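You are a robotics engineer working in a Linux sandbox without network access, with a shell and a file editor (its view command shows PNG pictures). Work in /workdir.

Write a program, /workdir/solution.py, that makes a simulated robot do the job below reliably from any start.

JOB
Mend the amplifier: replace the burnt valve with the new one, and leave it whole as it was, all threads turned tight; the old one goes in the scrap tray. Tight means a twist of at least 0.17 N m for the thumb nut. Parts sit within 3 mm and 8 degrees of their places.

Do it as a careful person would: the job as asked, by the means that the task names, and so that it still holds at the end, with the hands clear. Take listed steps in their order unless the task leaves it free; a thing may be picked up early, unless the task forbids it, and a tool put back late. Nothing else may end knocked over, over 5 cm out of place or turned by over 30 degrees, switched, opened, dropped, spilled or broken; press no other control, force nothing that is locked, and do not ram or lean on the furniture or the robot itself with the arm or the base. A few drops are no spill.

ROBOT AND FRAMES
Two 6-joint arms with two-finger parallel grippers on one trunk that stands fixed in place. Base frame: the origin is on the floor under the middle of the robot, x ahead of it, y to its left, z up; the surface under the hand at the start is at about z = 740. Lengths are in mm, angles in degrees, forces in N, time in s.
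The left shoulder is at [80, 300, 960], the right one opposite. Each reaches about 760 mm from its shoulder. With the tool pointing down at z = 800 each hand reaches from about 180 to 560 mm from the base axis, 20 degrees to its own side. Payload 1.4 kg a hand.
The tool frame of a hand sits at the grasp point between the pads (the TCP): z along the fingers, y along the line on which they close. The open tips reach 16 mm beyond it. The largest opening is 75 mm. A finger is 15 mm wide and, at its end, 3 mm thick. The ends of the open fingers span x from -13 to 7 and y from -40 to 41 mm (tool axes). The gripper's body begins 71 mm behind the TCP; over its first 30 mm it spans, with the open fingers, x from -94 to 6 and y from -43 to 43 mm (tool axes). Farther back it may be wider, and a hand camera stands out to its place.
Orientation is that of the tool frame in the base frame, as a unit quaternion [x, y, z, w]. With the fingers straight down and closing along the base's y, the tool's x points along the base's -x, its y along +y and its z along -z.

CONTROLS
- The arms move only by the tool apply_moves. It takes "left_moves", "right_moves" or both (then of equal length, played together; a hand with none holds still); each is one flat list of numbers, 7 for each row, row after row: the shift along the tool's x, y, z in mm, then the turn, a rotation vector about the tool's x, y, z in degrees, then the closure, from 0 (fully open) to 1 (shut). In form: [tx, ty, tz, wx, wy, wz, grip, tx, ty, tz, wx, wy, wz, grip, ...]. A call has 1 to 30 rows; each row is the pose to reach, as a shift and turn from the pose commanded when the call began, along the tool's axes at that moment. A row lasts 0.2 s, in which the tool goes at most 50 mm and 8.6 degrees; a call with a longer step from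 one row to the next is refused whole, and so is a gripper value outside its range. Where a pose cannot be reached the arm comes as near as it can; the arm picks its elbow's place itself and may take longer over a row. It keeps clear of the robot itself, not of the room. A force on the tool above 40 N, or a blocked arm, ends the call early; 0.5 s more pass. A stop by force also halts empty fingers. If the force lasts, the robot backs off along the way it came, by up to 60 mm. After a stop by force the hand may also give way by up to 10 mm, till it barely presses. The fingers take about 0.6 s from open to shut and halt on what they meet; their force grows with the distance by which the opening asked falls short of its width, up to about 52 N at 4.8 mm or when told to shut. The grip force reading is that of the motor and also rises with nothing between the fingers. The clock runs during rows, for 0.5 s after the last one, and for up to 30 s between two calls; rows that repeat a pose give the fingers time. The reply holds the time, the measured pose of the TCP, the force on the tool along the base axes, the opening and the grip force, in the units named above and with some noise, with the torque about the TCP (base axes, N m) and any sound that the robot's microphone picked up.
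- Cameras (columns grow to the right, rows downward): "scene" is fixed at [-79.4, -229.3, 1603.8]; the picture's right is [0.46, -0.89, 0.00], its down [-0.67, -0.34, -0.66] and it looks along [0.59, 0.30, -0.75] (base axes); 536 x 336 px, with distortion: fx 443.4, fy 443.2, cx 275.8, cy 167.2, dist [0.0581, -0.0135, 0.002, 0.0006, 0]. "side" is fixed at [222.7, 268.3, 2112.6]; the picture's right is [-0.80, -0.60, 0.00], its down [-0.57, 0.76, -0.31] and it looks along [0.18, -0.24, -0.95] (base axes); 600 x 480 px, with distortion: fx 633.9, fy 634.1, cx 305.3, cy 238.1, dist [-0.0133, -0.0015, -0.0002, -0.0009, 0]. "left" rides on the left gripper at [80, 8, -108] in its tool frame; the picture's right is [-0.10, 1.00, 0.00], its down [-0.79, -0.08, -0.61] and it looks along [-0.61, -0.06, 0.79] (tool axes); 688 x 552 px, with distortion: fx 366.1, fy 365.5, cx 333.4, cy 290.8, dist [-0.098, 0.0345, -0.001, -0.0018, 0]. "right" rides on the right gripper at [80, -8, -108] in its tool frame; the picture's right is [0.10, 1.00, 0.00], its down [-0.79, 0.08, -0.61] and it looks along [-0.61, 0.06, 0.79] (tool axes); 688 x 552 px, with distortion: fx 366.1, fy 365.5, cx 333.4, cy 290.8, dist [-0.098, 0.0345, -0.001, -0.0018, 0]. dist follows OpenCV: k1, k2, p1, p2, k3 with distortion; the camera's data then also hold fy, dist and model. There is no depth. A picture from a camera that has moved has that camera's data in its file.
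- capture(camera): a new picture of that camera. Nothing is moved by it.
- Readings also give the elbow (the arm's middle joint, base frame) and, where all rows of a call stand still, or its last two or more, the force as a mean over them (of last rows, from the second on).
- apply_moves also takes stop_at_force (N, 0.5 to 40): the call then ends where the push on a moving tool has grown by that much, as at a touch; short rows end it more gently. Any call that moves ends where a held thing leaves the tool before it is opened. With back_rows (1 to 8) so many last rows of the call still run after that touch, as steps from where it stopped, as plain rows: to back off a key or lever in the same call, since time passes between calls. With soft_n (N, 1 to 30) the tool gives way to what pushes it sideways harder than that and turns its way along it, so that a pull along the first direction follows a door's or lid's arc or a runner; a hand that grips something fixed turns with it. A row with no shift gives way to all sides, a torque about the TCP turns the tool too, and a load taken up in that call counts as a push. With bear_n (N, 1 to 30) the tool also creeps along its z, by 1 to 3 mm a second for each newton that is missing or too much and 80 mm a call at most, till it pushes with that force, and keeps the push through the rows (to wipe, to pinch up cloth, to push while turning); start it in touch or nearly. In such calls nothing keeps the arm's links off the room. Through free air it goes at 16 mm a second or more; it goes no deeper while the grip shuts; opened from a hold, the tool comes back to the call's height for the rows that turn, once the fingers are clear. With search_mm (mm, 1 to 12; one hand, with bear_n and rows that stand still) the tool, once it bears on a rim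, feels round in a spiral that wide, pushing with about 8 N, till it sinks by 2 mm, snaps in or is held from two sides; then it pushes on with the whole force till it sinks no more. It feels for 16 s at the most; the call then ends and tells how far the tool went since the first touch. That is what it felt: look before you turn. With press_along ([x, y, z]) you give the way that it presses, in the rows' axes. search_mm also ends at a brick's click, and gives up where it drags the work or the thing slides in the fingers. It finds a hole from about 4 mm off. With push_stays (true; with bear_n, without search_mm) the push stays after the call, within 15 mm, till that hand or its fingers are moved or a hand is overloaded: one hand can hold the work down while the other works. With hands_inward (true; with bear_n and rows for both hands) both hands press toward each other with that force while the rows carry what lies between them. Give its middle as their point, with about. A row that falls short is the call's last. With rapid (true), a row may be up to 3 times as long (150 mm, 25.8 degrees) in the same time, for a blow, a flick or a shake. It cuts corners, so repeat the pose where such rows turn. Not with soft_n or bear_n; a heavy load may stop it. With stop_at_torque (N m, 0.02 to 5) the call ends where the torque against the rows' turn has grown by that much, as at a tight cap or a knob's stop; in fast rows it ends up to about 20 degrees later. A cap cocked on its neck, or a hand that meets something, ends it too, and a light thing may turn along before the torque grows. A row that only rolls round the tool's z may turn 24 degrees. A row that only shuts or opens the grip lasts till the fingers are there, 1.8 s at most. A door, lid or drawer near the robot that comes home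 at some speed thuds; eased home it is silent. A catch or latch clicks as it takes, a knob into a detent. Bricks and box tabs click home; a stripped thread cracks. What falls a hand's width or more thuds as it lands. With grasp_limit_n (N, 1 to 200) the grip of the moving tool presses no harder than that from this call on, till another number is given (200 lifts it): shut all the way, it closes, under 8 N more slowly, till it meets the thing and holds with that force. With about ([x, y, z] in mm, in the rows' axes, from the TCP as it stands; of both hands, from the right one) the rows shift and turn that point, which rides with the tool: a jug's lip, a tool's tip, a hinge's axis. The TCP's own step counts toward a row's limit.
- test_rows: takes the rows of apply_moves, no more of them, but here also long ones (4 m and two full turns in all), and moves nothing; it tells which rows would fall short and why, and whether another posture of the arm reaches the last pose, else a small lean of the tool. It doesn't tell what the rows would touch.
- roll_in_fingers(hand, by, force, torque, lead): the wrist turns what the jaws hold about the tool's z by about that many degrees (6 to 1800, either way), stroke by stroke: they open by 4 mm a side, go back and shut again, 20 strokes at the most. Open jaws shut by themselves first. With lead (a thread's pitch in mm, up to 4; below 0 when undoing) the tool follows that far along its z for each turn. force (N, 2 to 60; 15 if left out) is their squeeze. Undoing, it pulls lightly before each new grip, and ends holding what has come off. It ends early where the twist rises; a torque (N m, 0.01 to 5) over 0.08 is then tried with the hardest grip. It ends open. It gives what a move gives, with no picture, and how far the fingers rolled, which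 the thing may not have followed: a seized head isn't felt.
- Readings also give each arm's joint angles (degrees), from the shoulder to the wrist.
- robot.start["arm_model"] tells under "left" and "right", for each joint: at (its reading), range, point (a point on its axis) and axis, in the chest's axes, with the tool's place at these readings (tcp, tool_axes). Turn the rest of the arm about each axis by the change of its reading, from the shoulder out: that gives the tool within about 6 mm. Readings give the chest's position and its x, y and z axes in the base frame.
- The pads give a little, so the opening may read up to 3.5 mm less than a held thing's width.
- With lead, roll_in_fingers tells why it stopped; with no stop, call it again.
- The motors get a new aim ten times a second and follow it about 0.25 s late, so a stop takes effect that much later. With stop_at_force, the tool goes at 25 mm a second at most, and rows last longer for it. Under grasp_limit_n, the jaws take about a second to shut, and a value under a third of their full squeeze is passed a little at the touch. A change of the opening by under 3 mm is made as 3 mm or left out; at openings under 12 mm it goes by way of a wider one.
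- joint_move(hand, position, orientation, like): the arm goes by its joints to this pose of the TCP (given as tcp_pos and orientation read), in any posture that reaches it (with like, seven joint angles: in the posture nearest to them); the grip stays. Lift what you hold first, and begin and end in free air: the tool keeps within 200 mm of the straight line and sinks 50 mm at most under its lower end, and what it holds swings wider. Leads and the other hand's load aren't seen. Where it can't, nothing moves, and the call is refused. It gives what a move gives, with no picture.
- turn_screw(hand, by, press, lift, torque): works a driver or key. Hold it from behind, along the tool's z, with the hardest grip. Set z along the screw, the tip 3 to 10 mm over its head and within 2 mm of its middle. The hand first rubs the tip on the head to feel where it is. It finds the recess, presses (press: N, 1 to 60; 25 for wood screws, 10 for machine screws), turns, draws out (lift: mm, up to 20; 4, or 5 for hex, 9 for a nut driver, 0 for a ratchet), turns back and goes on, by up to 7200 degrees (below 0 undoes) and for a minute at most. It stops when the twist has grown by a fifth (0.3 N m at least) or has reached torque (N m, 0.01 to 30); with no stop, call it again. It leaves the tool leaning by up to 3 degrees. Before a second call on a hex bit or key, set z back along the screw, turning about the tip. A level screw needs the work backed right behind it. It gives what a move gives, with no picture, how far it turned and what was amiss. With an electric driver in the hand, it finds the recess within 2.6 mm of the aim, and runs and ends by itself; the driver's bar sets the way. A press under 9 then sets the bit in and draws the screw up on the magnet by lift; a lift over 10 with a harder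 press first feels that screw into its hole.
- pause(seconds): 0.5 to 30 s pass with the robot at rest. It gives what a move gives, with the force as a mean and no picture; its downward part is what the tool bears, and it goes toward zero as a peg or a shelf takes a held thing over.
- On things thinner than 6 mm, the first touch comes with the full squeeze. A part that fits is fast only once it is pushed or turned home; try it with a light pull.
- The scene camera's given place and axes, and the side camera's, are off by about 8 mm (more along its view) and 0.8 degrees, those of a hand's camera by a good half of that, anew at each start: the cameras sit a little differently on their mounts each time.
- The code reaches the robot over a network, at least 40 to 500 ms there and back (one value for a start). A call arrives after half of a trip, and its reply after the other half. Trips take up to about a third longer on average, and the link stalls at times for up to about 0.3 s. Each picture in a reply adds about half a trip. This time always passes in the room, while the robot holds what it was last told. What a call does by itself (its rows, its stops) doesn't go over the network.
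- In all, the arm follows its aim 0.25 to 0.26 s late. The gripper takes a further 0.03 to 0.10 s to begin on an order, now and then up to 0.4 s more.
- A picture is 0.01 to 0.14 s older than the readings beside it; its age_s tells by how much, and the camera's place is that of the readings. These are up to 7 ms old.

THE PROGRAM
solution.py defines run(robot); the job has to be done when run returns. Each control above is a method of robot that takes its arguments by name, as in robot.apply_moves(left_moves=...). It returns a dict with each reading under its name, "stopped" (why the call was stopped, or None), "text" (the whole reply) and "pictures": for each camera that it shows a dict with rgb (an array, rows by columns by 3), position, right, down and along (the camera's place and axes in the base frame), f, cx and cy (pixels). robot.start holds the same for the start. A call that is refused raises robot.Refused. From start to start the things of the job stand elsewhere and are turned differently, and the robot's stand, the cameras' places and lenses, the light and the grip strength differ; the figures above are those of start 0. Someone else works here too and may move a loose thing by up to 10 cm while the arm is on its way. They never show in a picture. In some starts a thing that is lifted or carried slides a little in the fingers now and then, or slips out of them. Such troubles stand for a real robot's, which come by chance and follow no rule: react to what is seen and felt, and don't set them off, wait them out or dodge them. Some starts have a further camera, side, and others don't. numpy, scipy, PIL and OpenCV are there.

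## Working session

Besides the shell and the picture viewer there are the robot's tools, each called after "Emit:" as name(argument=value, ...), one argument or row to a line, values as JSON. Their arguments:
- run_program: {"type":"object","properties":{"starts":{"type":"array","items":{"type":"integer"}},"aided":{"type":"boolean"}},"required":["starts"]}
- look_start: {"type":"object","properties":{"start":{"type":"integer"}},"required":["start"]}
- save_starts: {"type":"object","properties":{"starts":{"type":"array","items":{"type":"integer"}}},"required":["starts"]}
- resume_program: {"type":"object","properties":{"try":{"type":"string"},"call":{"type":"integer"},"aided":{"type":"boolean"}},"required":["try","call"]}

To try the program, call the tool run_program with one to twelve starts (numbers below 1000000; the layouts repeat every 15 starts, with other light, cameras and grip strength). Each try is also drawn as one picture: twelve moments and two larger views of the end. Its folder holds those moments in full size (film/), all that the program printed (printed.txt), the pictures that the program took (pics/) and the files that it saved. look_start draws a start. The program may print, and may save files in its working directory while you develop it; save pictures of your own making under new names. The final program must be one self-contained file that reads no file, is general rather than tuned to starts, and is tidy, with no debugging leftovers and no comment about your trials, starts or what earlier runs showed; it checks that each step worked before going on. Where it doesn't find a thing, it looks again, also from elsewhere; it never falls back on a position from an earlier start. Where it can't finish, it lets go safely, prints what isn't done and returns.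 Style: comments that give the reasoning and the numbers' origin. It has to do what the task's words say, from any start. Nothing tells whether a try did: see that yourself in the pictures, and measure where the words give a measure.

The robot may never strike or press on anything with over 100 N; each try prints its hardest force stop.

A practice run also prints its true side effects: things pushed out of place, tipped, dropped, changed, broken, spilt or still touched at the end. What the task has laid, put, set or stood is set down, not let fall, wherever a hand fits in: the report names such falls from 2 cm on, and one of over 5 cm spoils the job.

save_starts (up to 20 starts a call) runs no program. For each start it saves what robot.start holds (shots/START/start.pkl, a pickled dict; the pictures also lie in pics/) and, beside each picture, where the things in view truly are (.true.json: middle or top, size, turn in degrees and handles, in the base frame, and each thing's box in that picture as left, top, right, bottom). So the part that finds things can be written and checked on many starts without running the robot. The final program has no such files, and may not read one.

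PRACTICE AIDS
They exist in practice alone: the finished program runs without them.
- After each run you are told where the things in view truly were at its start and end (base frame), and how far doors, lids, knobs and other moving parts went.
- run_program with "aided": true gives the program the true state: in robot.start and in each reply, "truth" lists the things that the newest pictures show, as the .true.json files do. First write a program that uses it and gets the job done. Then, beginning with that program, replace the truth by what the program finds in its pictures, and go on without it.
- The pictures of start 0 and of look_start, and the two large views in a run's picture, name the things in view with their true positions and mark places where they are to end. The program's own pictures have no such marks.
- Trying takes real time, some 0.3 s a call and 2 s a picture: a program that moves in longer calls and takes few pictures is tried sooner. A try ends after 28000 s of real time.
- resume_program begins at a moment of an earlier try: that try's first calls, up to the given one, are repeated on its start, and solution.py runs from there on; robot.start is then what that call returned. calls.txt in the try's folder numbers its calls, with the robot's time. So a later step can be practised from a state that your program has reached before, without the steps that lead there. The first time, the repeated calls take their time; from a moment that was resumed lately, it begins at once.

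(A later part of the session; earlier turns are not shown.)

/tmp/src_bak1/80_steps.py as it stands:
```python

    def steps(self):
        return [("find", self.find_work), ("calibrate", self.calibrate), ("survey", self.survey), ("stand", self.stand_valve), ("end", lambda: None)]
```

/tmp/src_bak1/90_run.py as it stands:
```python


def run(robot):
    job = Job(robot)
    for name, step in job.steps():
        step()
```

```bash
cd /workdir; cat src/50_job.py
```

```text
# ---------------------------------------------------------------- finding things

def search(view, spots, model, footprint, share, turns, cell, spread, others=()):
    """The best fit (x, y, yaw, quality) of model(x, y, yaw) on the table, or None.  It is tried in all
    turns wherever spots of its colour cover the given share of its footprint."""
    low = np.array([50.0, -850.0])
    grid = np.histogram2d(*spots[:, :2].T, bins=[np.arange(low[0], 950, cell), np.arange(low[1], 850, cell)])[0]
    grid = (grid > 0).astype(np.float32)
    half = int(1.3 * np.abs(footprint).max() / cell) + 1
    tried = []
    for yaw in turns:
        corners = apply(placed(0, 0, yaw), [(footprint[i], footprint[j], 0) for i, j in ((0, 2), (1, 2), (1, 3), (0, 3))])
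        kernel = np.zeros((2 * half + 1, 2 * half + 1), np.float32)
        cv2.fillConvexPoly(kernel, np.int32(corners[:, 1::-1] / cell + half + 0.5), 1)
        cover = cv2.filter2D(grid, -1, kernel / kernel.sum(), borderType=cv2.BORDER_CONSTANT)
        cells = np.argwhere(cover > share)
        # Places that lie near each other share one outline.
        for block in np.unique(cells // 28, axis=0):
            places = low + cell * (cells[(cells // 28 == block).all(1)] + 0.5)
            middle = places.mean(0)
            outline = Outline(view, model(*middle, yaw), border=100)
            if len(outline.points) > 12:
                pixels = view.project(outline.points + np.c_[places - middle, 0 * places[:, 0]][:, None])
                blur = 2 if cell * view.K[0, 0] < 4 * norm(outline.points[0] - view.eye) else 4
                score = view.edge_score(pixels, outline.gradients(), blur) / np.sqrt(len(outline.points))
                tried.append((score.max(), *places[score.argmax()], yaw))
    fits = []
    for _, x, y, yaw in sorted(tried, reverse=True)[:8]:
        bodies = model(x, y, yaw)
        pivot = Outline(view, bodies, border=100).points.mean(0)
        found = fit(view, bodies, spread, pivot, others)
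        if found:
            pose = found.motion @ placed(x, y, yaw)
            # With little of the outline in view, a good match means little.
            quality = found.support / max(found.seen.sum(), 0.6 * len(Outline(view, bodies, border=300).points), 12)
            fits.append((quality, *apply(pose, pivot[2] * UP)[:2], bearing(pose[:2, 0]), found))
    if not fits:
        return None
    quality, x, y, yaw, found = max(fits, key=lambda f: f[0])
    SHOW("search", view, found)
    return x, y, yaw, quality


def find_amplifier(view, solids):
    """Its chassis is the only large dark red thing.  The camera may be off by 8 mm and 0.8 degrees."""
    f = view.features
    red = (f[..., 1] - 0.9 * f[..., 2] > 0.35) & (view.hidden == 0)
    red = cv2.morphologyEx(red.astype(np.uint8), cv2.MORPH_OPEN, np.ones((2, 2), np.uint8))
    if not red.any():
        return None
    found = search(view, view.at_height(np.argwhere(red)[:, ::-1], DECK - 10),
                   lambda *place: [Body(solids, placed(*place), 7.0)], (-135, 135, -43, 107), 0.08,
                   range(0, 360, 6), 7.0, [8, 8, 8, 0.8, 0.8, 3])
    return found if found and found[3] > 0.22 else None


def yellow(view):
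    return (view.features[..., 2] - view.features[..., 1] > 0.5) & (view.hidden == 0)


def find_tray(view):
    """It is yellow.  Its footprint lies inside its silhouette both at the height of its rim and at that
    of its foot; if that comes out too small, a part of it is hidden."""
    mask = cv2.morphologyEx(yellow(view).astype(np.uint8), cv2.MORPH_OPEN, np.ones((3, 3), np.uint8))
    for contour in cv2.findContours(mask, cv2.RETR_EXTERNAL, cv2.CHAIN_APPROX_SIMPLE)[0]:
        if cv2.contourArea(contour) > 1500:
            rim, foot = (np.float32(view.at_height(cv2.convexHull(contour), z)[:, :2]) for z in (TRAY_RIM, TABLE + 3))
            area, footprint = cv2.intersectConvexConvex(rim, foot)
            if area > 0:
                (x, y), sides, yaw = cv2.minAreaRect(footprint)
                LOG("  tray", x, y, np.array(sides), yaw, area)
                if np.abs(np.sort(sides) - TRAY_SIZE).max() < 7 and area > 0.85 * TRAY_SIZE.prod():
                    return placed(x, y, yaw + 90 * (sides[0] > sides[1]))
    return None


def finger_tips(arm, view, pictures):
    """The camera's place relative to the open fingers, or None.  In the mean of many pictures the
    background blurs to an even tone, and the two dark tips stand out."""
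    grey = np.mean(pictures, (0, 3), dtype=np.float32)
    tips = [(FINGER_TIP + (0, FULL_OPENING / 2, 0)) * (1, side, 1) for side in (-1, 1)]
    pixels = []
    for u, v in view.project(apply(view.pose @ inv(arm.given_mount), tips)).astype(int):
        patch = cv2.resize(grey[v - 45:v + 55, u - 50:u + 50], None, fx=4, fy=4, interpolation=cv2.INTER_CUBIC)
        level = (np.percentile(patch[-40:], 10) + np.median(patch[:80])) / 2
        for _ in range(3):
            count, labels = cv2.connectedComponents((patch < level).astype(np.uint8))
            if count < 2:
                return None
            rows, columns = np.nonzero(labels == 1 + np.bincount(labels[-1], minlength=count)[1:].argmax())
            top = rows.min()
            middle = columns[rows < top + 12].mean()
            if not (24 < top < 370 and 12 < middle < 388):
                return None
            c = int(middle)
            level = (np.median(patch[top - 20:top - 8, c - 12:c + 12]) + np.median(patch[top + 14:top + 28, c - 4:c + 4])) / 2
        pixels.append((u - 50 + (middle + 0.5) / 4 - 0.5, v - 45 + top / 4 - 0.5))
    rays = view.rays(pixels) @ view.pose[:3, :3] @ arm.given_mount[:3, :3].T
    a, b = rays * np.linalg.lstsq(np.c_[-rays[0], rays[1]], tips[1] - tips[0], rcond=None)[0][:, None]
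    mount = frame((tips[0] + tips[1] - a - b) / 2, arm.given_mount[:3, :3])
    LOG("tips", np.array(pixels).ravel(), b - a, mount[:3, 3] - arm.given_mount[:3, 3], mount[:3, 3] - (motion(arm.errors[12:]) @ arm.given_mount)[:3, 3])
    if norm(b - a - tips[1] + tips[0]) < 1.6 and norm(mount[:3, 3] - arm.given_mount[:3, 3]) < 30:
        return mount
    return None


def sides_shown(pose, eyes):
    """Which degrees round a valve's base, counted from the model's line, face each eye well enough."""
    x, y, z = apply(inv(pose), np.atleast_2d(eyes)).T
    aside = np.abs(wrap(np.degrees(np.arctan2(x, -y))[:, None] - np.arange(360)))
    return (aside < 58) & (z < 2.5 * np.hypot(x, y))[:, None]


def white_line(view, pose):
    """The turn about its axis that brings the model's line onto that of a valve (or None), and
    the degrees at which it would have shown."""
    angles = np.radians(np.arange(360.0))
    normals = np.c_[np.sin(angles), -np.cos(angles), 0 * angles]
    pixels = view.project(apply(pose, 15.8 * normals[:, None] + np.arange(4, 14.0)[:, None] * UP))
    shown = sides_shown(pose, view.eye)[0] & view.shows(pixels).all(1)
    grey = np.median(view.sample(view.smooth, pixels).mean(2), 1)
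    # The line is 2 mm or 8 degrees wide with black on both sides; the sheen of lamps is much wider.
    sides = np.maximum(np.roll(grey, 10), np.roll(grey, -10))
    ridge = np.log((grey + 10) / (sides + 10)) * (np.roll(shown, 8) | np.roll(shown, -8))
    peak = int(ridge.argmax())
    LOG("  line", peak, ridge[peak], shown.sum(), shown[peak])
    if ridge[peak] < 0.3:
        return None, shown
    around = np.arange(peak - 9, peak + 10)
    weights = np.maximum(grey[around % 360] - (grey[peak] + sides[peak]) / 2, 0)
    return float(wrap(weights @ around / weights.sum())), shown


def backed(poses, by=45.0):
    """Tool poses drawn back from a grip, half along the fingers and half up."""
    poses = np.array(poses)
    poses[..., :3, 3] += by * unit(UP - poses[..., :3, 2])
    return poses


def aslant(thing, eyes):
    """For view_of: from half above."""
    return 90 - np.abs(np.degrees(np.arcsin(unit(eyes - thing.pose[:3, 3])[:, 2])) - 45)


def turned(pose, step):
    """A pose in all turns about its own z."""
    return np.asarray(pose)[..., None, :, :] @ np.array([placed(0, 0, yaw) for yaw in np.arange(0, 360, step)])


class Job:
    def __init__(self, robot):
        self.robot = robot
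        self.arms = {hand: Arm(robot, hand) for hand in SIDE}
        self.arm = None
        self.amp, self.room = None, None      # the amplifier's pose: now, and as it was first found
        self.things = []                      # those whose place is known
        self.chassis, self.cage, self.stand, self.tray = map(Thing, ("chassis", "cage", "stand", "tray"))
        self.old, self.new, *self.nuts = map(Thing, ("burnt valve", "new valve", "nut", "nut"))
        self.held, self.grasp = None, None    # the thing in the hand and its pose in the tool frame
        self.seats = []                       # where it came from and where it is going
        self.seen_pose = None                 # its pose as the last picture showed it
        self.unseen = np.ones(360, bool)      # degrees round the new valve where its line may yet be
        self.trouble = None                   # what went wrong last, till it has been dealt with
        self.rng = np.random.default_rng(0)
        # Points of the table round the amplifier (in its frame), and which of them were seen bare.
        self.ground = np.mgrid[-420:420:6, -360:230:6, TABLE:TABLE + 1].reshape(3, -1).T
        self.bare = np.zeros(len(self.ground), bool)

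    # -- the room

    def obstacles(self, *but):
        """Boxes: the other arm, the robot's stand and mast, the leaflet, the wall and the things."""
        idle = next(arm for arm in self.arms.values() if arm is not self.arm)
        centres, radii = idle.spheres(idle.q)
        low, high = (centres[0] - radii[:, None]).min(0), (centres[0] + radii[:, None]).max(0)
        boxes = [(np.eye(4), np.c_[low, high].ravel()), (np.eye(4), (-150, 140, -450, 450, 0, 900)),
                 (np.eye(4), (-120, 40, -60, 60, 0, 1800)),
                 (self.room, (-400, 700, 200, 600, TABLE, 1020)), (self.room, (-900, -400, -900, 600, 0, 2000))]
        if not self.things:
            boxes.append((self.amp, (-130, 130, -53, 102, TABLE, 915)))
        elif self.cage not in self.things:
            boxes.append((self.room, (-900, 900, -900, 900, 0, TABLE + 128)))
        return boxes + [box for thing in self.things if thing not in (self.held, *but) for box in thing.boxes()]

    def travel(self, goal):
        """Go through free air, above whatever small things lie about."""
        self.arm.travel(goal, self.obstacles() + [(self.room, (-900, 900, -900, 900, 0, TABLE + 20))])

    @property
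    def socket(self):
        return raised(self.amp, SOCKET)

    @property
    def hole(self):
        """That of the block in which a valve can stand."""
        return raised(self.stand.pose, STAND_TOP)

    def stud(self, side):
        return self.amp @ frame((side * STUD_X, 0, CAGE_TOP))

    def outward(self, place):
        return bearing(place[:2] - shoulder(self.arm.hand)[:2])

    # -- looking

    def look(self):
        if self.held:
            self.held.pose = self.arm.pose @ self.grasp
        return self.arm.look()

    def in_sight(self, eye, points, *but):
        others = [thing for thing in self.things if thing not in but]
        return cast(others, eye, unit(points - eye))[0] > norm(points - eye, axis=1) - 3

    def view_of(self, target, thing=None, reach=(170, 260), worth=None):
        """A picture of a place, from as nearly above as the arm allows, or from where a function of
        the camera's place is greatest (it must be above 0)."""
        arm, poses = self.arm, []
        for yaw, pitch, lean, far in self.rng.uniform((-115, -40, -35, reach[0]), (115, 45, 35, reach[1]), (1500, 4)):
            R = attitude(self.outward(target) + yaw, pitch, lean) @ arm.mount[:3, :3]
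            poses.append(frame(target - far * unit(R @ (0, -0.42, 1)), R))    # above the finger tips
        eyes, poses = np.array(poses)[:, :3, 3], poses @ inv(arm.mount)
        q = arm.joints_for(poses)
        score = worth(eyes) if worth else np.degrees(np.arcsin(unit(eyes - target)[:, 2]))
        good = np.flatnonzero((slack(q) > 4) & (arm.clearance(q, self.obstacles()) > 25)
                              & (poses[:, 2, 3] > TABLE + 70) & (score > 0))
        if not len(good):
            raise Trouble("no place to look from")
        good = good[np.argsort(0.1 * np.abs(q[good] - arm.q).max(1) - score[good])]
        round_it = target + 25 * np.array([heading(a) for a in (0, 90, 180, 270)])
        self.travel(poses[next((i for i in good if self.in_sight(eyes[i], round_it, thing).all()), good[0])])
        return self.look()

    def view_aslant(self, thing):
        return self.view_of(apply(thing.pose, thing.middle), thing, worth=partial(aslant, thing))

    def match(self, view, things, spread, pivot, axes=np.eye(3)):
        """The fit of the things to a picture, or None.  spread: how far they may be off, along and about the axes."""
        others = [thing for thing in self.things if thing not in things]
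        found = fit(view, things, np.kron(np.eye(2), axes) * spread, pivot, others, aloft=self.held in things)
        LOG("  match", things[0].name, found and (round(found.quality, 2), round(found.support), motion_of(found.motion, np.array(pivot)), round(found.shift, 1)))
        SHOW("match", view, found)
        return found if found and found.quality >= things[0].least and found.support >= 10 else None

    def refit(self, view, thing, shift, turn):
        """Correct the pose of a thing that rests on something, if the picture shows it there."""
        if found := self.match(view, [thing], [shift, shift, 0.8, 0.2, 0.2, turn], apply(thing.pose, thing.middle)):
            thing.pose = found.motion @ thing.pose
        return bool(found)

    def confirm(self, thing, shift, turn):
        """The same from where the hand is, and else from elsewhere."""
        if not (self.refit(self.look(), thing, shift, turn) or self.refit(self.view_aslant(thing), thing, shift + 1, turn)):
            raise Trouble("the %s is not where it should be" % thing.name, thing)

    def open_table(self, view, *but):
        """Which ground points a picture shows, and their colour features less those of the wood."""
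        points = apply(self.room, self.ground)
        pixels = view.project(points)
        seen = view.shows(pixels) & (unit(points - view.eye) @ view.pose[:3, 2] > 0.6) & (norm(points - view.eye, axis=1) < 520)
        seen[seen] = self.in_sight(view.eye, points[seen], *but)
        if seen.sum() < 100:
            raise Trouble("the table is hidden")
        colours = view.sample(view.features, pixels[seen])
        warmth = colours[:, 1] + colours[:, 2]
        return seen, colours - np.median(colours[warmth >= np.percentile(warmth, 40)], 0)

    def note_bare(self, view):
        seen, tint = self.open_table(view)
        # Shade and sheen change the wood's brightness and fade it, but keep its hue.
< truncated lines 273-349 >
...rm(found[:2] - self.amp[:2, 3]) > 6:
            self.shift_amplifier(placed(*found[:3]))
        self.shift_amplifier(self.near_chassis(view, (0, 0, 850)))

    def seated(self, thing, seat):
        """Is it known to stand in or on this seat, in whatever turn?"""
        off = apply(inv(seat), thing.pose[:3, 3])
        return (thing in self.things and thing is not self.held and between(thing.pose[:3, 2], UP) < 10
                and norm(off[:2]) < 6 and abs(off[2]) < 16)

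    def free_places(self, thing, places):
        """The gap round a thing in each of some places on the table, to obstacles and to what isn't bare."""
        # A single cell that looks odd among bare ones is grain.
        bare = self.bare.reshape(len(np.unique(self.ground[:, 0])), -1).astype(np.uint8)
        gaps = 6 * cv2.distanceTransform(np.pad(cv2.medianBlur(bare, 3), 1), cv2.DIST_L2, 5)
        centres, radii = (np.array(part) for part in zip(*thing.spheres))
        points = np.einsum("nij,sj->nsi", (inv(self.room) @ places)[:, :2], np.c_[centres, np.ones(len(radii))])
        cells = np.clip(np.int32((points - self.ground[0, :2]) / 6 + 1.5), 0, np.array(gaps.shape) - 1)
        return np.minimum((gaps[cells[..., 0], cells[..., 1]] - radii).min(1), thing.room(places, self.obstacles(thing)))

    # -- choosing grips

    def rate(self, poses, thing, lift):
        """Merit of tool poses for taking or leaving a thing, with the ways back from there and up."""
        merit, obstacles = np.where(poses[..., 2, 2] < -0.3, 1.0, -9.0), self.obstacles(thing)
        for way in (poses, backed(poses), raised(poses, lift)):
            good = merit > -1
            if good.any():
                merit[good] = np.minimum(merit[good], self.arm.merit(way[good], obstacles, thing.opening))
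        return merit

    def best_place(self, thing, grasp, places, lift, costs=0.0):
        """Of the places (arranged in any shape) for a thing that is held so, the best with its merit."""
        merit = self.rate(places @ inv(grasp), thing, lift) - costs
        best = np.unravel_index(merit.argmax(), merit.shape)
        return merit[best], places[best]

    def best_hold(self, thing, holds, hold_costs, places, lifts, place_costs=0.0):
        """The best way to take a thing so that it can be put in one of the places, and its merit.
        holds: tool poses in the thing's frame; those in one row serve equally well for the places."""
        taking = self.rate(thing.pose @ holds, thing, lifts[0])
        best = -9.0, None
        useless = []    # holds like one that serves no place aren't tried
        for row in np.argsort(hold_costs - taking.max(1))[:150]:
            if taking[row].max() - hold_costs[row] <= max(best[0], -1):
                break
            hold = holds[row, taking[row].argmax()]
            if any(norm(rotvec(inv(other) @ hold)) < 13 and norm((other - hold)[:3, 3]) < 13 for other in useless):
                continue
            putting = self.best_place(thing, inv(hold), places, lifts[1], place_costs)[0]
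            useless += [hold] * int(putting < -3)
            best = max(best, (min(taking[row].max(), putting) - hold_costs[row], hold), key=lambda b: b[0])
        LOG("  hold", thing.name, best[0], best[1] is not None and (best[1][:3, 3], best[1][:3, 2]))
        return best

    # -- handling

    def take(self, thing, centred=True):
        """Note that a thing is in the fingers.  Its round part then lies midway between the pads."""
        grasp = inv(self.arm.pose) @ thing.pose
        point, axis = apply(grasp, thing.axle[0]), grasp[:3, :3] @ thing.axle[1]
        point = point - axis * (point @ axis)
        square = np.degrees(np.cross(axis, unit(axis * (1, 0, 1))))
        self.held, self.grasp = thing, motion(centred * np.r_[0, -point[1], 0, square], point) @ grasp
        self.arm.load = thing.load(self.grasp)
        self.press(-thing.weight)

    def press(self, force):
        """From the next move on, push the held thing down (or draw it up) with this force."""
        self.arm.effort = -force * UP, apply(self.grasp, self.held.middle)

    def let_go(self):
        self.held.pose = self.arm.pose @ self.grasp
        self.press(0)
        self.arm.relax()
        self.arm.open_to(self.held.opening)
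        self.held, self.arm.load = None, []

    def rise(self, height, step=8.0):
        self.arm.line(raised(self.arm.pose, height), step, learn=False)

    def back_off(self):
        """Draw the open hand away from what it has let go, as far as the joints allow."""
        here = self.arm.pose
        for goal in (backed(here), raised(here, 35), backed(here, 25), raised(here, 20), backed(here, 10)):
            if slack(self.arm.joints_for(blend(here, goal, 5))).min() > 0:
                return self.arm.line(goal, learn=False)

    def pick(self, thing, hold, force, turn=2.0):
        arm = self.arm
        arm.open_to(thing.opening)
        self.travel(backed(thing.pose @ hold))
        if self.seated(thing, self.socket):
            thing.pose = self.near_chassis(self.look(), SOCKET * UP) @ inv(self.amp) @ thing.pose
        else:
            self.confirm(thing, 2.5, turn)
        if norm((backed(thing.pose @ hold) - arm.pose)[:3, 3]) > 15:
            self.travel(backed(thing.pose @ hold))
        arm.approach(thing.pose @ hold, level=1.0, height=1.5, turn=1.5, tries=5)
        width = arm.grip(force)
        LOG("  grip", thing.name, width)
        if abs(width - thing.width) > 3.5:
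            raise Trouble("the fingers missed the %s" % thing.name, thing)
        self.take(thing)
        self.seats = [thing.pose]

    def check_grasp(self, plain=5):
        """See that the held thing lies in the fingers as it did.  It can only slide and turn between
        the pads.  One picture tells depth poorly, so a change counts only if it shows plainly."""
        thing, view, pose = self.held, self.look(), self.arm.pose
        if abs(self.arm.opening - thing.width) > 3.5:
            raise Trouble("the %s has slipped out of the fingers" % thing.name, thing)
        found = self.match(view, [thing], [3, 0.7, 3, 0.7, 4, 0.7], pose[:3, 3], pose[:3, :3])
        LOG("  truth", TRUE(self, thing))
        self.seen_pose = found.motion @ thing.pose if found else thing.pose
        if found and found.shift > plain:
            thing.pose = self.seen_pose
            self.take(thing, centred=plain > 0)
        return view

    def lower(self, place, force=2.0, within=5.0):
        """Bring the held thing straight down till it rests on its place."""
        for force in (force, 2 * force):
            self.press(force)
            self.rise(-2 - max(self.height_over(place), 0), step=2)
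            LOG("  lower", motion_of(self.arm.pose @ self.grasp @ inv(place), place[:3, 3]), self.arm.reply[self.arm.hand + "_contact_force"], TRUE(self, self.held))
            if self.height_over(place) < 1.5:
                return
        if self.height_over(place) > within:
            raise Trouble("the %s doesn't come down" % self.held.name)

    def set_down(self, place):
        """Put the held thing on something flat."""
        self.seats.append(place)
        self.travel(raised(place, 30) @ inv(self.grasp))
        self.check_grasp()
        self.arm.approach(raised(place, 5) @ inv(self.grasp), level=1.2, height=2.5, turn=1.5, tries=3)
        self.lower(place, within=12)
        self.let_go()
        self.back_off()

    def insert(self, seat, entry, tip, play=1.2, turn=1.0):
        """Feel the held thing into or onto its seat, which its tip first meets from entry mm above.
        The fits take it from about play mm off, and pictures and joints are each good to about a
        millimetre; along a flat line of sight only to two or three.  So it is tried with a light touch,
        each time where the seat is then most likely to be."""
        arm, point = self.arm, apply(self.grasp, tip)
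        self.seats.append(seat)
        sight = unit(apply(seat, tip) - (arm.pose @ arm.mount)[:3, 3])
        along = unit(sight[:2])
        axes = np.array([along / np.clip(norm(sight[:2]) / abs(sight[2]), 1.3, 2.4), along[::-1] * (-1, 1) / 1.1])
        cells = np.mgrid[-7:7.1:0.25, -7:7.1:0.25].reshape(2, -1).T
        chance, drift = (1 + ((cells @ axes.T) ** 2).sum(1) / 5) ** -3.5, np.zeros(2)

        def offset():
            return apply(arm.pose, point) - apply(seat, tip)

        for _ in range(30):
            aim = cells[chance.argmax()] - drift
            arm.approach(frame((*aim, entry + 4)) @ seat @ inv(self.grasp), point, level=0.6, height=1.6, turn=turn, tries=4)
            # A plain drop leaves the joints at rest that could carry the tip sideways.
            start = offset()
            self.rise(entry - 2.5 - start[2], step=1.5)
            landed = offset()
            self.press(2.5)
            self.rise(-4, step=2)
            # On the rim the arm gives by up to 4 mm, so only half of the way in counts.
            if entry / 2 < offset()[2] < entry - 2.5:
                self.rise(-4, step=2)
            LOG("  peck", aim, start, landed, offset(), TRUE(self, self.held))
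            if offset()[2] < entry / 2:
                return
            for place in (landed, offset()):
                chance *= 1 - 0.7 * np.exp(-((cells - place[:2]) ** 2).sum(1) / (2 * (0.72 * play) ** 2))
            drift += 0.4 * ((landed - start)[:2] - drift)
            self.press(-self.held.weight)
            self.rise(entry + 3 - offset()[2], step=2)
        raise Trouble("the %s doesn't go in" % self.held.name)

    def push(self, force):
        """Press the held thing down on what it has entered, leaving it free to follow sideways."""
        self.press(force)
        self.rise(-3, step=1)

    def height_over(self, place):
        return (self.arm.pose @ self.grasp - place)[2, 3]

    # -- getting to know the place

    def find_work(self):
        """The amplifier's rough place, from the fixed cameras or else from those of the hands."""
        for arm in self.arms.values():
            arm.sent = arm.q    # unknown, but near enough for a move that is a plain shift
            arm.line(raised(arm.pose, 985 - arm.pose[2, 3]), step=25, learn=False)
            arm.sent = None
        fixed = [camera for camera in self.robot.start["pictures"] if camera not in SIDE]
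        found = [find_amplifier(View(self.robot.capture(camera=camera)["pictures"][camera]), CLOSED) for camera in fixed]
        for arm in self.arms.values():
            for yaw in (0, -35, -70):
                if not any(found):
                    arm.line(frame((280, 300 * SIDE[arm.hand], 1010), attitude(yaw * SIDE[arm.hand], 45)), step=25)
                    found.append(find_amplifier(arm.look(), CLOSED))
        LOG("amp", found)
        if not any(found):
            raise Trouble("the amplifier is nowhere to be seen")
        self.amp = self.room = placed(*max(filter(None, found), key=lambda f: f[3])[:3])
        self.arm = min(self.arms.values(), key=lambda arm: norm(shoulder(arm.hand)[:2] - self.amp[:2, 3]))

    def calibrate(self):
        """Learn the arm's errors and the amplifier's place together, from pictures in varied postures."""
        arm, rough = self.arm, self.amp
        deviation = np.r_[arm.UNKNOWN, 18, 18, 3]
        # What no offset explains (flex and play) is about 0.4 mm and 0.1 degree.
        scatter = np.diag(np.array([0.4, 0.4, 0.45, 0.11, 0.11, 0.11]) ** 2)
        pivot = np.array([0, 0, 860.0])

        def seen_amp(q, x):
            return inv(arm.camera_pose(q, x[:-3])) @ rough @ placed(*x[-3:])

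        def slopes(q, x):
            back = inv(seen_amp(q, x))
            return np.transpose([motion_of(back @ seen_amp(q, x + d), pivot) for d in 0.01 * np.eye(len(x))]) / 0.01

        x, covariance, sightings, pictures = 0 * deviation, np.diag(deviation ** 2), [], []
        rng = np.random.default_rng(0)
        for _ in range(18):
            if len(sightings) >= 10 and (mount := finger_tips(arm, view, pictures)) is not None:
                arm.mount = mount
                self.room = self.chassis.pose = self.cage.pose = self.amp
                self.old.pose = self.socket
                for nut, side in zip(self.nuts, (1, -1)):
                    nut.pose = self.stud(side)
                self.things = [self.chassis, self.cage, self.old, *self.nuts]
                return
            # Of some postures that show the amplifier above the fingers, take the one that tells most.
            poses = []
            for _ in range(500):
                out = bearing(self.amp[:2, 3] - shoulder(arm.hand)[:2])
                R = attitude(out + rng.uniform(-95, 95), rng.uniform(-5, 45), rng.uniform(-30, 30)) @ arm.mount[:3, :3]
                ray = R @ (rng.uniform(-0.15, 0.15), rng.uniform(-0.45, -0.3), 1)
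                eye = apply(self.amp, (rng.uniform(-40, 40), 15, 850)) - rng.uniform(190, 260) * ray
                poses.append(frame(eye, R) @ inv(arm.mount))
            qs, gap = arm.joints_for(poses), 30 if sightings else 55
            good = np.flatnonzero((arm.clearance(qs, self.obstacles()) > gap) & (slack(qs) > 5)
                                  & ((poses @ arm.mount)[:, 2, 3] > 960))[:25]
            gains = [np.linalg.slogdet((J := slopes(qs[i], x)) @ covariance @ J.T + scatter)[1]
                     - 0.002 * np.abs(qs[i] - arm.q).max() for i in good]
            arm.travel(poses[good[np.argmax(gains)]], self.obstacles(), gap - 5)
            view, q = arm.look(), arm.joints
            pictures.append(view.rgb)
            # Fit in the amplifier's frame, where the pose's uncertainty is known.
            view.pose = inv(seen_amp(q, x))
            J = slopes(q, x)
            spread = np.linalg.cholesky(J @ covariance @ J.T + 6 * scatter)
            found = fit(view, [Body(CLOSED + SLOTS)], spread, pivot)
            LOG("cal", q.round(), found and (round(found.quality, 2), round(found.support), found.z))
            SHOW("cal", view, found)
            if not found or found.quality < 0.3 or found.support < 60:
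                continue
            sightings.append((q, seen_amp(q, x) @ found.motion, inv(inv(found.information + 1e-3 * np.eye(6)) + scatter)))
            for _ in range(3):
                H, g = np.diag(deviation ** -2.0), -x / deviation ** 2
                for q, seen, weight in sightings:
                    J, miss = slopes(q, x), motion_of(inv(seen_amp(q, x)) @ seen, pivot)
                    weight = weight / (1 + miss @ weight @ miss / 30) if len(sightings) > 3 else weight
                    H, g = H + J.T @ weight @ J, g + J.T @ weight @ miss
                covariance = inv(H)
                x = x + covariance @ g
            arm.errors, self.amp = x[:-3], rough @ placed(*x[-3:])
            LOG("   x", x, np.array([motion_of(inv(seen_amp(q, x)) @ seen, pivot) for q, seen, _ in sightings]).std(0))
        raise Trouble("could not measure the arm against the amplifier")
```

```bash
cd /workdir; sed -n 268,352p src/50_job.py
```

```text
        return seen, colours - np.median(colours[warmth >= np.percentile(warmth, 40)], 0)

    def note_bare(self, view):
        seen, tint = self.open_table(view)
        # Shade and sheen change the wood's brightness and fade it, but keep its hue.
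        self.bare[seen] = (np.abs(tint[:, 1] - tint[:, 2]) < 0.3) & (np.abs(tint[:, 1] + tint[:, 2]) < 0.62)

    def spot(self, view, thing):
        """Seek a thing all over the table in a picture; returns its pose or None."""
        if thing.name == "tray":
            return find_tray(view)
        seen, tint = self.open_table(view, thing)
        pose, footprint, height, turns, coloured = SOUGHT[thing.name]
        spots = apply(self.room, self.ground[seen][coloured(*tint.T)])
        # What is seen in front of the table lies nearer to the camera.
        spots += (view.eye - spots) * height / (view.eye[2] - TABLE)
        found = search(view, spots, lambda *place: [Body(thing.solids, pose(*place), 4.0)], footprint, 0.2, turns, 5.0,
                       [4, 4, 1, 0.2, 0.2, 4], [other for other in self.things if other is not thing])
        LOG("  spot", thing.name, found and (apply(inv(self.amp), (*found[:2], 0))[:2], round(wrap(found[2] - bearing(self.amp[:2, 0]))), round(found[3], 2)))
        return pose(*found[:3]) if found and found[3] > max(thing.least, 0.22) else None

    def sweep_table(self):
        """Pictures of the table round the amplifier."""
        for x, y in ((-200, -80), (-230, 80), (-40, -130), (-300, -150), (-130, -220), (110, -170), (-330, 30), (-190, 160)):
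            try:
                view = self.view_of(apply(self.room, (x, y, TABLE + 15)), reach=(240, 330))
                self.note_bare(view)
            except Trouble:
                continue
            yield view

    def forget(self, thing):
        self.things = [other for other in self.things if other is not thing]

    def find(self, *missing):
        """Seek things all over the table."""
        for view in self.sweep_table():
            for thing in missing:
                if thing not in self.things and (pose := self.spot(view, thing)) is not None:
                    thing.pose = pose
                    self.things.append(thing)
            if all(thing in self.things for thing in missing):
                return
        raise Trouble("the %s is nowhere to be seen" % next(t.name for t in missing if t not in self.things))

    def locate(self, thing):
        """Measure from near where a loose thing is now; it may have been moved or have fallen."""
        for _ in range(4):
            expected = apply(thing.pose, thing.middle)
            view = self.view_of(expected, thing, (200, 280))
            self.forget(thing)
            if (pose := self.spot(view, thing)) is None:
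                self.find(thing)
                continue
            thing.pose = pose
            self.things.append(thing)
            if norm((apply(pose, thing.middle) - expected)[:2]) < 25:
                return
        raise Trouble("the %s can't be made out" % thing.name)

    def on_amplifier(self, thing):
        return box_distance(apply(thing.pose, thing.middle), self.amp, (-130, 130, -38, 102, DECK, 930)) < 0

    def shift_amplifier(self, pose):
        """Correct its pose, and that of all that is on it."""
        for thing in self.things:
            if thing is not self.held and self.on_amplifier(thing):
                thing.pose = pose @ inv(self.amp) @ thing.pose
        self.amp = pose

    def near_chassis(self, view, pivot):
        """The amplifier's pose as it appears from the arm's present posture."""
        things = [self.cage, self.chassis] if self.seated(self.cage, self.amp) else [self.chassis]
        if not (found := self.match(view, things, [1.5, 1.5, 1.2, 0.2, 0.2, 0.3], apply(self.amp, pivot))):
            raise Trouble("the amplifier is not where it should be", self.chassis)
        return found.motion @ self.amp

    def locate_amplifier(self):
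        view = self.view_of(apply(self.amp, (0, 20, 925)), reach=(150, 230))
        found = find_amplifier(view, CHASSIS + (CAGE if self.seated(self.cage, self.amp) else INSIDE))
        LOG("  amp again", found, self.amp[:2, 3])
        if found and norm(found[:2] - self.amp[:2, 3]) > 6:
            self.shift_amplifier(placed(*found[:3]))
        self.shift_amplifier(self.near_chassis(view, (0, 0, 850)))
```

```bash
cd /workdir; cat src/55_valves.py; cat src/80_steps.py src/90_run.py
```

```text
    def survey(self):
        self.find(self.stand, self.tray, self.new)

    # -- the valves
    # The new valve lies on the table.  No grip that reaches it there fits between the other valves, so
    # it is taken aslant, stood in the block, and taken again from above.

    @staticmethod
    def valve_holds(pitches, heights, depths=(8,)):
        """Rows of grips across a valve's glass, in all turns about it, and the figures of each row.
        At pitch 0 the fingers point along the valve to its foot; its axis passes the tool at z = depth."""
        figures = np.array([(p, h, d) for p in pitches for h in heights for d in depths], float)
        holds = [tool_at(h * UP, attitude(0, p), (-2, 0, d)) for p, h, d in figures]
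        return turned(np.eye(4), 6) @ np.array(holds)[:, None], figures.T

    def lying_holds(self, valve):
        """Grips from above on a valve that lies on the table, and their costs."""
        holds, (_, height, depth) = self.valve_holds([*range(-140, -59, 10), *range(55, 126, 10)], (9, 30, 42, 54), (8, 11, 14))
        holds = holds[:, np.abs((valve.pose @ holds)[0, :, 2, 1]) < 0.65].reshape(-1, 1, 4, 4)
        return holds, np.repeat((depth - 8) / 25 + np.abs(height - 30) / 200, len(holds) // len(depth))

    def upending_hold(self):
        holds, (pitch, _, _) = self.valve_holds((-60, -52, -45, 53, 59, 65), (42, 54))
        # With a pitch below 0 the camera looks along the valve and sees little of its foot.
        return self.best_hold(self.new, holds, 0.25 * (pitch < 0), turned(self.hole, 6), (30, 25))

    def lay_out_valve(self):
        """Lay the new valve in the open, if possible turned so that it can be upended."""
        valve, out = self.new, self.outward(self.amp[:, 3])
        self.note_bare(self.view_of(apply(self.room, (-60, -190, TABLE)), reach=(260, 360)))
        places = np.array([lying(*apply(self.room, (x, y, 0))[:2], out + yaw)
                           for x in range(-300, 130, 20) for y in range(-260, -80, 20) for yaw in range(0, 360, 20)])
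        places = self.rng.permutation(places[self.free_places(valve, places) > 25])
        if not len(places):
            raise Trouble("no room for the new valve")
        upending = self.valve_holds([59], [54])[0][0]
        costs = np.clip(0.7 - self.rate(places @ upending[(places[0] @ upending)[:, 2, 2].argmin()], valve, 30), 0, 0.7)
        some = np.r_[np.argsort(costs, kind="stable")[:50], np.arange(len(places))[-30:]]
        # It may be laid down rolled a little, as the grip needs.
        rolls = np.array([0, -15, 15, -30, 30])
        places = places[some, None] @ np.array([placed(0, 0, roll) for roll in rolls])
        costs = costs[some, None] + np.abs(rolls) / 200
        merit, hold = self.best_hold(valve, *self.lying_holds(valve), places, (30, 30), costs)
        if merit < -0.9:
            raise Trouble("no grip on the new valve")
        self.pick(valve, hold, 25)
        self.rise(30)
        self.check_grasp()
        self.set_down(self.best_place(valve, self.grasp, places, 30, costs)[1])

    def pick_lying_valve(self):
        for _ in range(3):
            self.locate(self.new)
            merit, hold = self.upending_hold()
            if merit > 0.3:
                self.pick(self.new, hold, 30)
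                self.rise(30)
                self.check_grasp()
                return
            self.lay_out_valve()
        raise Trouble("the new valve can't be upended")

    def stand_valve(self):
        valve = self.new
        if self.seated(valve, self.hole):
            return self.confirm(valve, 2, 0)
        if self.held and self.best_place(valve, self.grasp, turned(self.hole, 4), 25)[0] < -0.5:
            self.put_down()
        if not self.held:
            self.pick_lying_valve()
        seat = self.best_place(valve, self.grasp, turned(self.hole, 4), 25)[1]
        self.travel(raised(seat, SPIGOT + 20) @ inv(self.grasp))
        self.arm.line(raised(seat, SPIGOT + 7) @ inv(self.grasp), step=3)
        found = self.match(self.check_grasp(), [self.stand], [1.5, 1.5, 0.8, 0.2, 0.2, 1], self.hole[:3, 3])
        seat = frame(apply(found.motion if found else np.eye(4), self.hole[:3, 3]), seat[:3, :3])
        self.insert(seat, PINS, (0, 0, -PINS))
        self.lower(seat)
        self.let_go()
        valve.pose = seat
        self.back_off()
        self.unseen[:] = True
        self.confirm(valve, 1.5, 0)

    def tray_places(self):
        """Poses of a valve in the tray, as flat as may be, and what its fall from each of them costs."""
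        places, falls = [], []
        for tilt in (55, 65, 75, 85):
            for yaw in (-36, -18, 0, 18, 36, 144, 162, 180, 198, 216):
                for spare in (1, 7):
                    # The lower edge of the base is lowest; the middle comes to rest 16 mm above the floor.
                    height = 32 * np.cos(np.radians(tilt)) + 15.5 * np.sin(np.radians(tilt)) + spare
                    R = rot(z=90 + yaw) @ rot(y=tilt)
                    middle = (TRAY_FLOOR + height) * UP - heading(90 + yaw) * (4 + 32 * (1 - np.sin(np.radians(tilt))))
                    places.append(self.tray.pose @ tool_at(middle, R, VALVE_MIDDLE))
                    falls.append(height - 15.5 + abs(wrap(2 * yaw)) / 20)
        return turned(places, 12), np.array(falls)[:, None] / 30

    def pulling_hold(self):
        holds, (pitch, _, _) = self.valve_holds(range(-35, 56, 10), (46, 56))
        places, costs = self.tray_places()
        return self.best_hold(self.old, holds, np.abs(pitch - 12) / 500, places, (30, 30), costs)

    def pull_valve(self):
        valve, arm = self.old, self.arm
        merit, hold = self.pulling_hold()
        if merit < -0.9:
            raise Trouble("no grip on the burnt valve")
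        self.pick(valve, hold, 35, turn=0.1)
        seat = valve.pose
        for force in range(4, 33, 3):
            self.press(-force)
            self.rise(4, step=2)
            LOG("  pull", force, motion_of(arm.pose @ self.grasp @ inv(seat), seat[:3, 3]), arm.reply[arm.hand + "_contact_force"], arm.opening, TRUE(self, valve))
            if self.height_over(seat) > 7:
                break
        else:
            raise Trouble("the burnt valve doesn't come out")
        self.press(-valve.weight)
        arm.line(raised(seat, 35) @ inv(self.grasp), step=4, learn=False)
        self.check_grasp()

    def tray_is_filled(self):
        """Under 5 % of the empty tray's floor are dark and not yellow; a burnt valve makes that 20 %."""
        self.locate(self.tray)
        view = self.look()
        pixels = view.project(apply(self.tray.pose, np.mgrid[-34:35:1, -56:57:1, 755:756].reshape(3, -1).T))
        colours = view.sample(view.smooth, pixels)[view.shows(pixels)]
        if len(colours) < 0.7 * len(pixels):
            raise Trouble("the tray is hidden")
        light, (_, red, green) = colours[:, :2].mean(1), features(colours).T
        share = np.mean((light < 0.75 * np.percentile(light, 60)) & (green - red < 0.3))
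        LOG("  tray filled", share, len(colours))
        SHOW("tray", view, None)
        return share > 0.1

    def scrap_valve(self):
        valve = self.old
        if self.seated(valve, self.socket):
            self.locate(self.tray)
            self.pull_valve()
        elif not self.held:
            if self.tray_is_filled():
                return self.forget(valve)
            self.locate(valve)
            places, costs = self.tray_places()
            merit, hold = self.best_hold(valve, *self.lying_holds(valve), places, (30, 30), costs)
            if merit < -0.9:
                raise Trouble("no grip on the burnt valve")
            self.pick(valve, hold, 35)
            self.rise(30)
        places, costs = self.tray_places()
        place = self.best_place(valve, self.grasp, places, 30, costs)[1]
        LOG("  tray place", between(place[:3, 2], UP), apply(inv(self.tray.pose), apply(place, VALVE_MIDDLE)))
        self.set_down(place)
        LOG("  scrapped", TRUE(self, valve))
        self.forget(valve)
        if not self.tray_is_filled():
            raise Trouble("the burnt valve is not in the tray")

    def note_line(self, view, seen_pose):
        """Turn the new valve's model so that its line is where the picture shows it."""
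        angle, shown = white_line(view, seen_pose)
        self.unseen &= ~shown
        if angle is not None:
            self.new.pose = self.new.pose @ placed(0, 0, angle)
            LOG("  line noted", TRUE(self, self.new))
        return angle is not None

    def find_line(self):
        """Look at the standing valve from the sides that the arm can reach, till its line shows."""
        valve, seen = self.new, False
        if self.unseen.sum() < 20:
            self.unseen[:] = True
        for _ in range(4):
            def worth(eyes):
                gain = (sides_shown(valve.pose, eyes) & self.unseen).sum(1)
                return (gain >= 15) * (gain + aslant(valve, eyes))
            try:
                view = self.view_of(apply(valve.pose, (0, 0, 15)), valve, (140, 200), worth)
            except Trouble:
                break
            if found := self.match(view, [valve], [2, 2, 1, 0.2, 0.2, 0], valve.pose[:3, 3]):
                valve.pose, seen = found.motion @ valve.pose, True
                if self.note_line(view, valve.pose):
                    self.unseen[:] = True
                    return True
        if not seen:
            self.unseen[:] = True
            raise Trouble("the new valve is not where it should be", valve)
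        # Till it is seen, take it to be in the middle of the hidden side.
        angle = round(np.degrees(np.angle(self.unseen @ np.exp(1j * np.radians(np.arange(360))))))
        valve.pose, self.unseen = valve.pose @ placed(0, 0, angle), np.roll(self.unseen, -angle)
        return False

    def turn_valve(self):
        """Turn the standing valve's line toward the robot, as far as the arm can in one go."""
        valve, arm = self.new, self.arm
        holds, (pitch, _, _) = self.valve_holds(range(0, 61, 10), (54,))
        holds, costs = holds.reshape(-1, 1, 4, 4), np.repeat(pitch / 300, holds.shape[1])
        seat, wanted = valve.pose, wrap(self.outward(valve.pose[:, 3]) - 90 - bearing(valve.pose[:2, 0]))
        for angle in np.sign(wanted) * np.arange(min(abs(wanted), 120), 0, -20):
            way = np.array([seat @ placed(0, 0, a) for a in np.linspace(0, angle, 12)])
            merit = self.rate(way[[0, 4, 8, 11], None, None] @ holds, valve, 5).min(0)[:, 0] - costs
            if merit.max() > 0.1:
                LOG("  turn", wanted, angle, merit.max())
                self.pick(valve, holds[merit.argmax(), 0], 20, turn=0)
                seat = valve.pose
                arm.follow([seat @ placed(0, 0, a, 1) @ inv(self.grasp) for a in np.linspace(0, angle, 24)], learn=False)
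                self.lower(seat)
                self.let_go()
                valve.pose = seat @ placed(0, 0, angle)
                return self.back_off()
        raise Trouble("the new valve can't be turned")

    def pick_standing_valve(self):
        holds, (pitch, _, _) = self.valve_holds(range(-10, 51, 10), (48, 56))
        # It is best if the camera sees the line, and if the fingers point along the valve.
        line = np.abs(wrap(np.arange(0, 360, 6) - 90))
        costs = (np.abs(pitch - 15)[:, None] / 200 + np.clip(line - 40, 0, 30) / 100).ravel()
        for _ in range(7):
            if self.find_line():
                merit, hold = self.best_hold(self.new, holds.reshape(-1, 1, 4, 4), costs, self.socket[None], (25, 30))
                if merit > 0.1:
                    self.pick(self.new, hold, 40, turn=0)
                    return self.rise(25, step=4)
            self.turn_valve()
        raise Trouble("no grip on the new valve that brings its line to the dot")

    def fit_valve(self):
        valve, arm = self.new, self.arm
        if self.held and self.best_place(valve, self.grasp, self.socket[None], 30)[0] < -0.5 or not (
                self.held or self.seated(valve, self.hole) or self.seated(valve, self.socket)):
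            self.stand_valve()
        if not self.held:
            self.pick_standing_valve()
            self.check_grasp()
        self.travel(raised(self.socket, SPIGOT + 20) @ inv(self.grasp))
        arm.line(raised(self.socket, SPIGOT + 9) @ inv(self.grasp), step=3)
        view = self.check_grasp()
        if self.note_line(view, self.seen_pose):
            self.take(valve)
        seat = raised(self.near_chassis(view, SOCKET * UP), SOCKET)
        self.insert(seat, PINS, (0, 0, -PINS))
        # It clicks at about 20 N, and at that the glass creeps in any but the hardest grip.
        arm.heard = ""
        arm.grip(55)
        for force in (8, 15, 20, 24, 27):
            self.push(force)
            LOG("  push", force, motion_of(arm.pose @ self.grasp @ inv(seat), seat[:3, 3]), arm.reply[arm.hand + "_contact_force"], arm.opening, TRUE(self, valve))
            if "snap" in arm.heard or "click" in arm.heard:
                break
        else:
            raise Trouble("the new valve doesn't click")
        self.let_go()
        valve.pose = seat
        self.back_off()

    # -- when something goes wrong

    def recover(self, missing):
        """Get the hand free, and stop trusting the place of what has gone missing."""
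        arm, thing = self.arm, self.held
        if thing and abs(arm.opening - thing.width) > 3.5:
            # If it slipped out over a seat, it is most likely back in that; the next grip will tell.
            thing.pose = arm.pose @ self.grasp
            below = [seat for seat in self.seats if norm((apply(seat, thing.middle) - apply(thing.pose, thing.middle))[:2]) < 6]
            self.press(0)
            self.held, arm.load, missing = None, [], None if below else thing
            if below:
                thing.pose = below[-1]
        elif thing:
            # What doesn't follow a pull of 20 mm (8 N) is fast in a socket or on a thread.
            low = arm.pose
            self.press(-thing.weight)
            if slack(arm.joints_for(raised(low, 20))) > 0:
                self.rise(20, step=4)
                if arm.pose[2, 3] < low[2, 3] + 8:
                    self.let_go()
        if not self.held:
            arm.relax()
            arm.open_to(max(arm.opening, 36))
            self.back_off()
        if missing is self.chassis or missing is self.stand:
            if not self.held:
                self.locate_amplifier() if missing is self.chassis else self.locate(self.stand)
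        elif missing and missing is not self.held:
            self.forget(missing)

    def put_down(self):
        """Leave the held thing on a free part of the table."""
        thing = self.held
        pose = lying if "valve" in thing.name else lambda *place: placed(*place, TABLE - DECK * (thing is self.cage))
        places = np.array([pose(*apply(self.room, (x, y, 0))[:2], yaw)
                           for x in range(-300, 130, 30) for y in range(-260, -80, 30) for yaw in range(0, 360, 20)])
        places = places[np.argsort(-self.free_places(thing, places))[:200]]
        if "valve" in thing.name:
            places = turned(places, 15)
        merit, place = self.best_place(thing, self.grasp, places, 30)
        if merit < -0.9:
            raise Trouble("no place for the %s" % thing.name)
        self.set_down(place)

    def clear_hand(self):
        if self.held:
            self.put_down()
        self.travel(frame((280, 300 * SIDE[self.arm.hand], 985), attitude(0, 10)))

    def steps(self):
        nuts = list(zip(self.nuts, (1, -1)))
        return [("finding the amplifier", self.find_work), ("measuring the arm", self.calibrate),
                ("finding the loose parts", self.survey), ("standing the new valve", self.stand_valve),
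                *[("taking off a nut", partial(self.remove_nut, *nut)) for nut in nuts],
                ("taking off the cage", self.remove_cage), ("scrapping the burnt valve", self.scrap_valve),
                ("fitting the new valve", self.fit_valve), ("putting back the cage", self.replace_cage),
                *[("screwing on a nut", partial(self.replace_nut, *nut)) for nut in nuts],
                ("clearing the hand", self.clear_hand)]

    def attempt(self, name, step, tries=6):
        """Each step can be begun anew from whatever state a failed try has left."""
        for _ in range(tries):
            try:
                trouble, self.trouble = self.trouble, None
                if trouble and self.things:
                    self.recover(getattr(trouble, "missing", None))
                step()
                return True
            except (Trouble, ValueError, IndexError) as trouble:    # the last two: nothing to choose from
                self.trouble = trouble
                print("%s: %s" % (name, trouble))
        return False


def run(robot):
    job = Job(robot)
    steps = job.steps()
    for number, (name, step) in enumerate(steps):
        if not job.attempt(name, step):
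            print("NOT DONE: " + "; ".join(name for name, _ in steps[number:]))
            if job.arm:
                job.attempt("clearing the hand", job.clear_hand, 3)
            return
    print("The amplifier is mended.")
```

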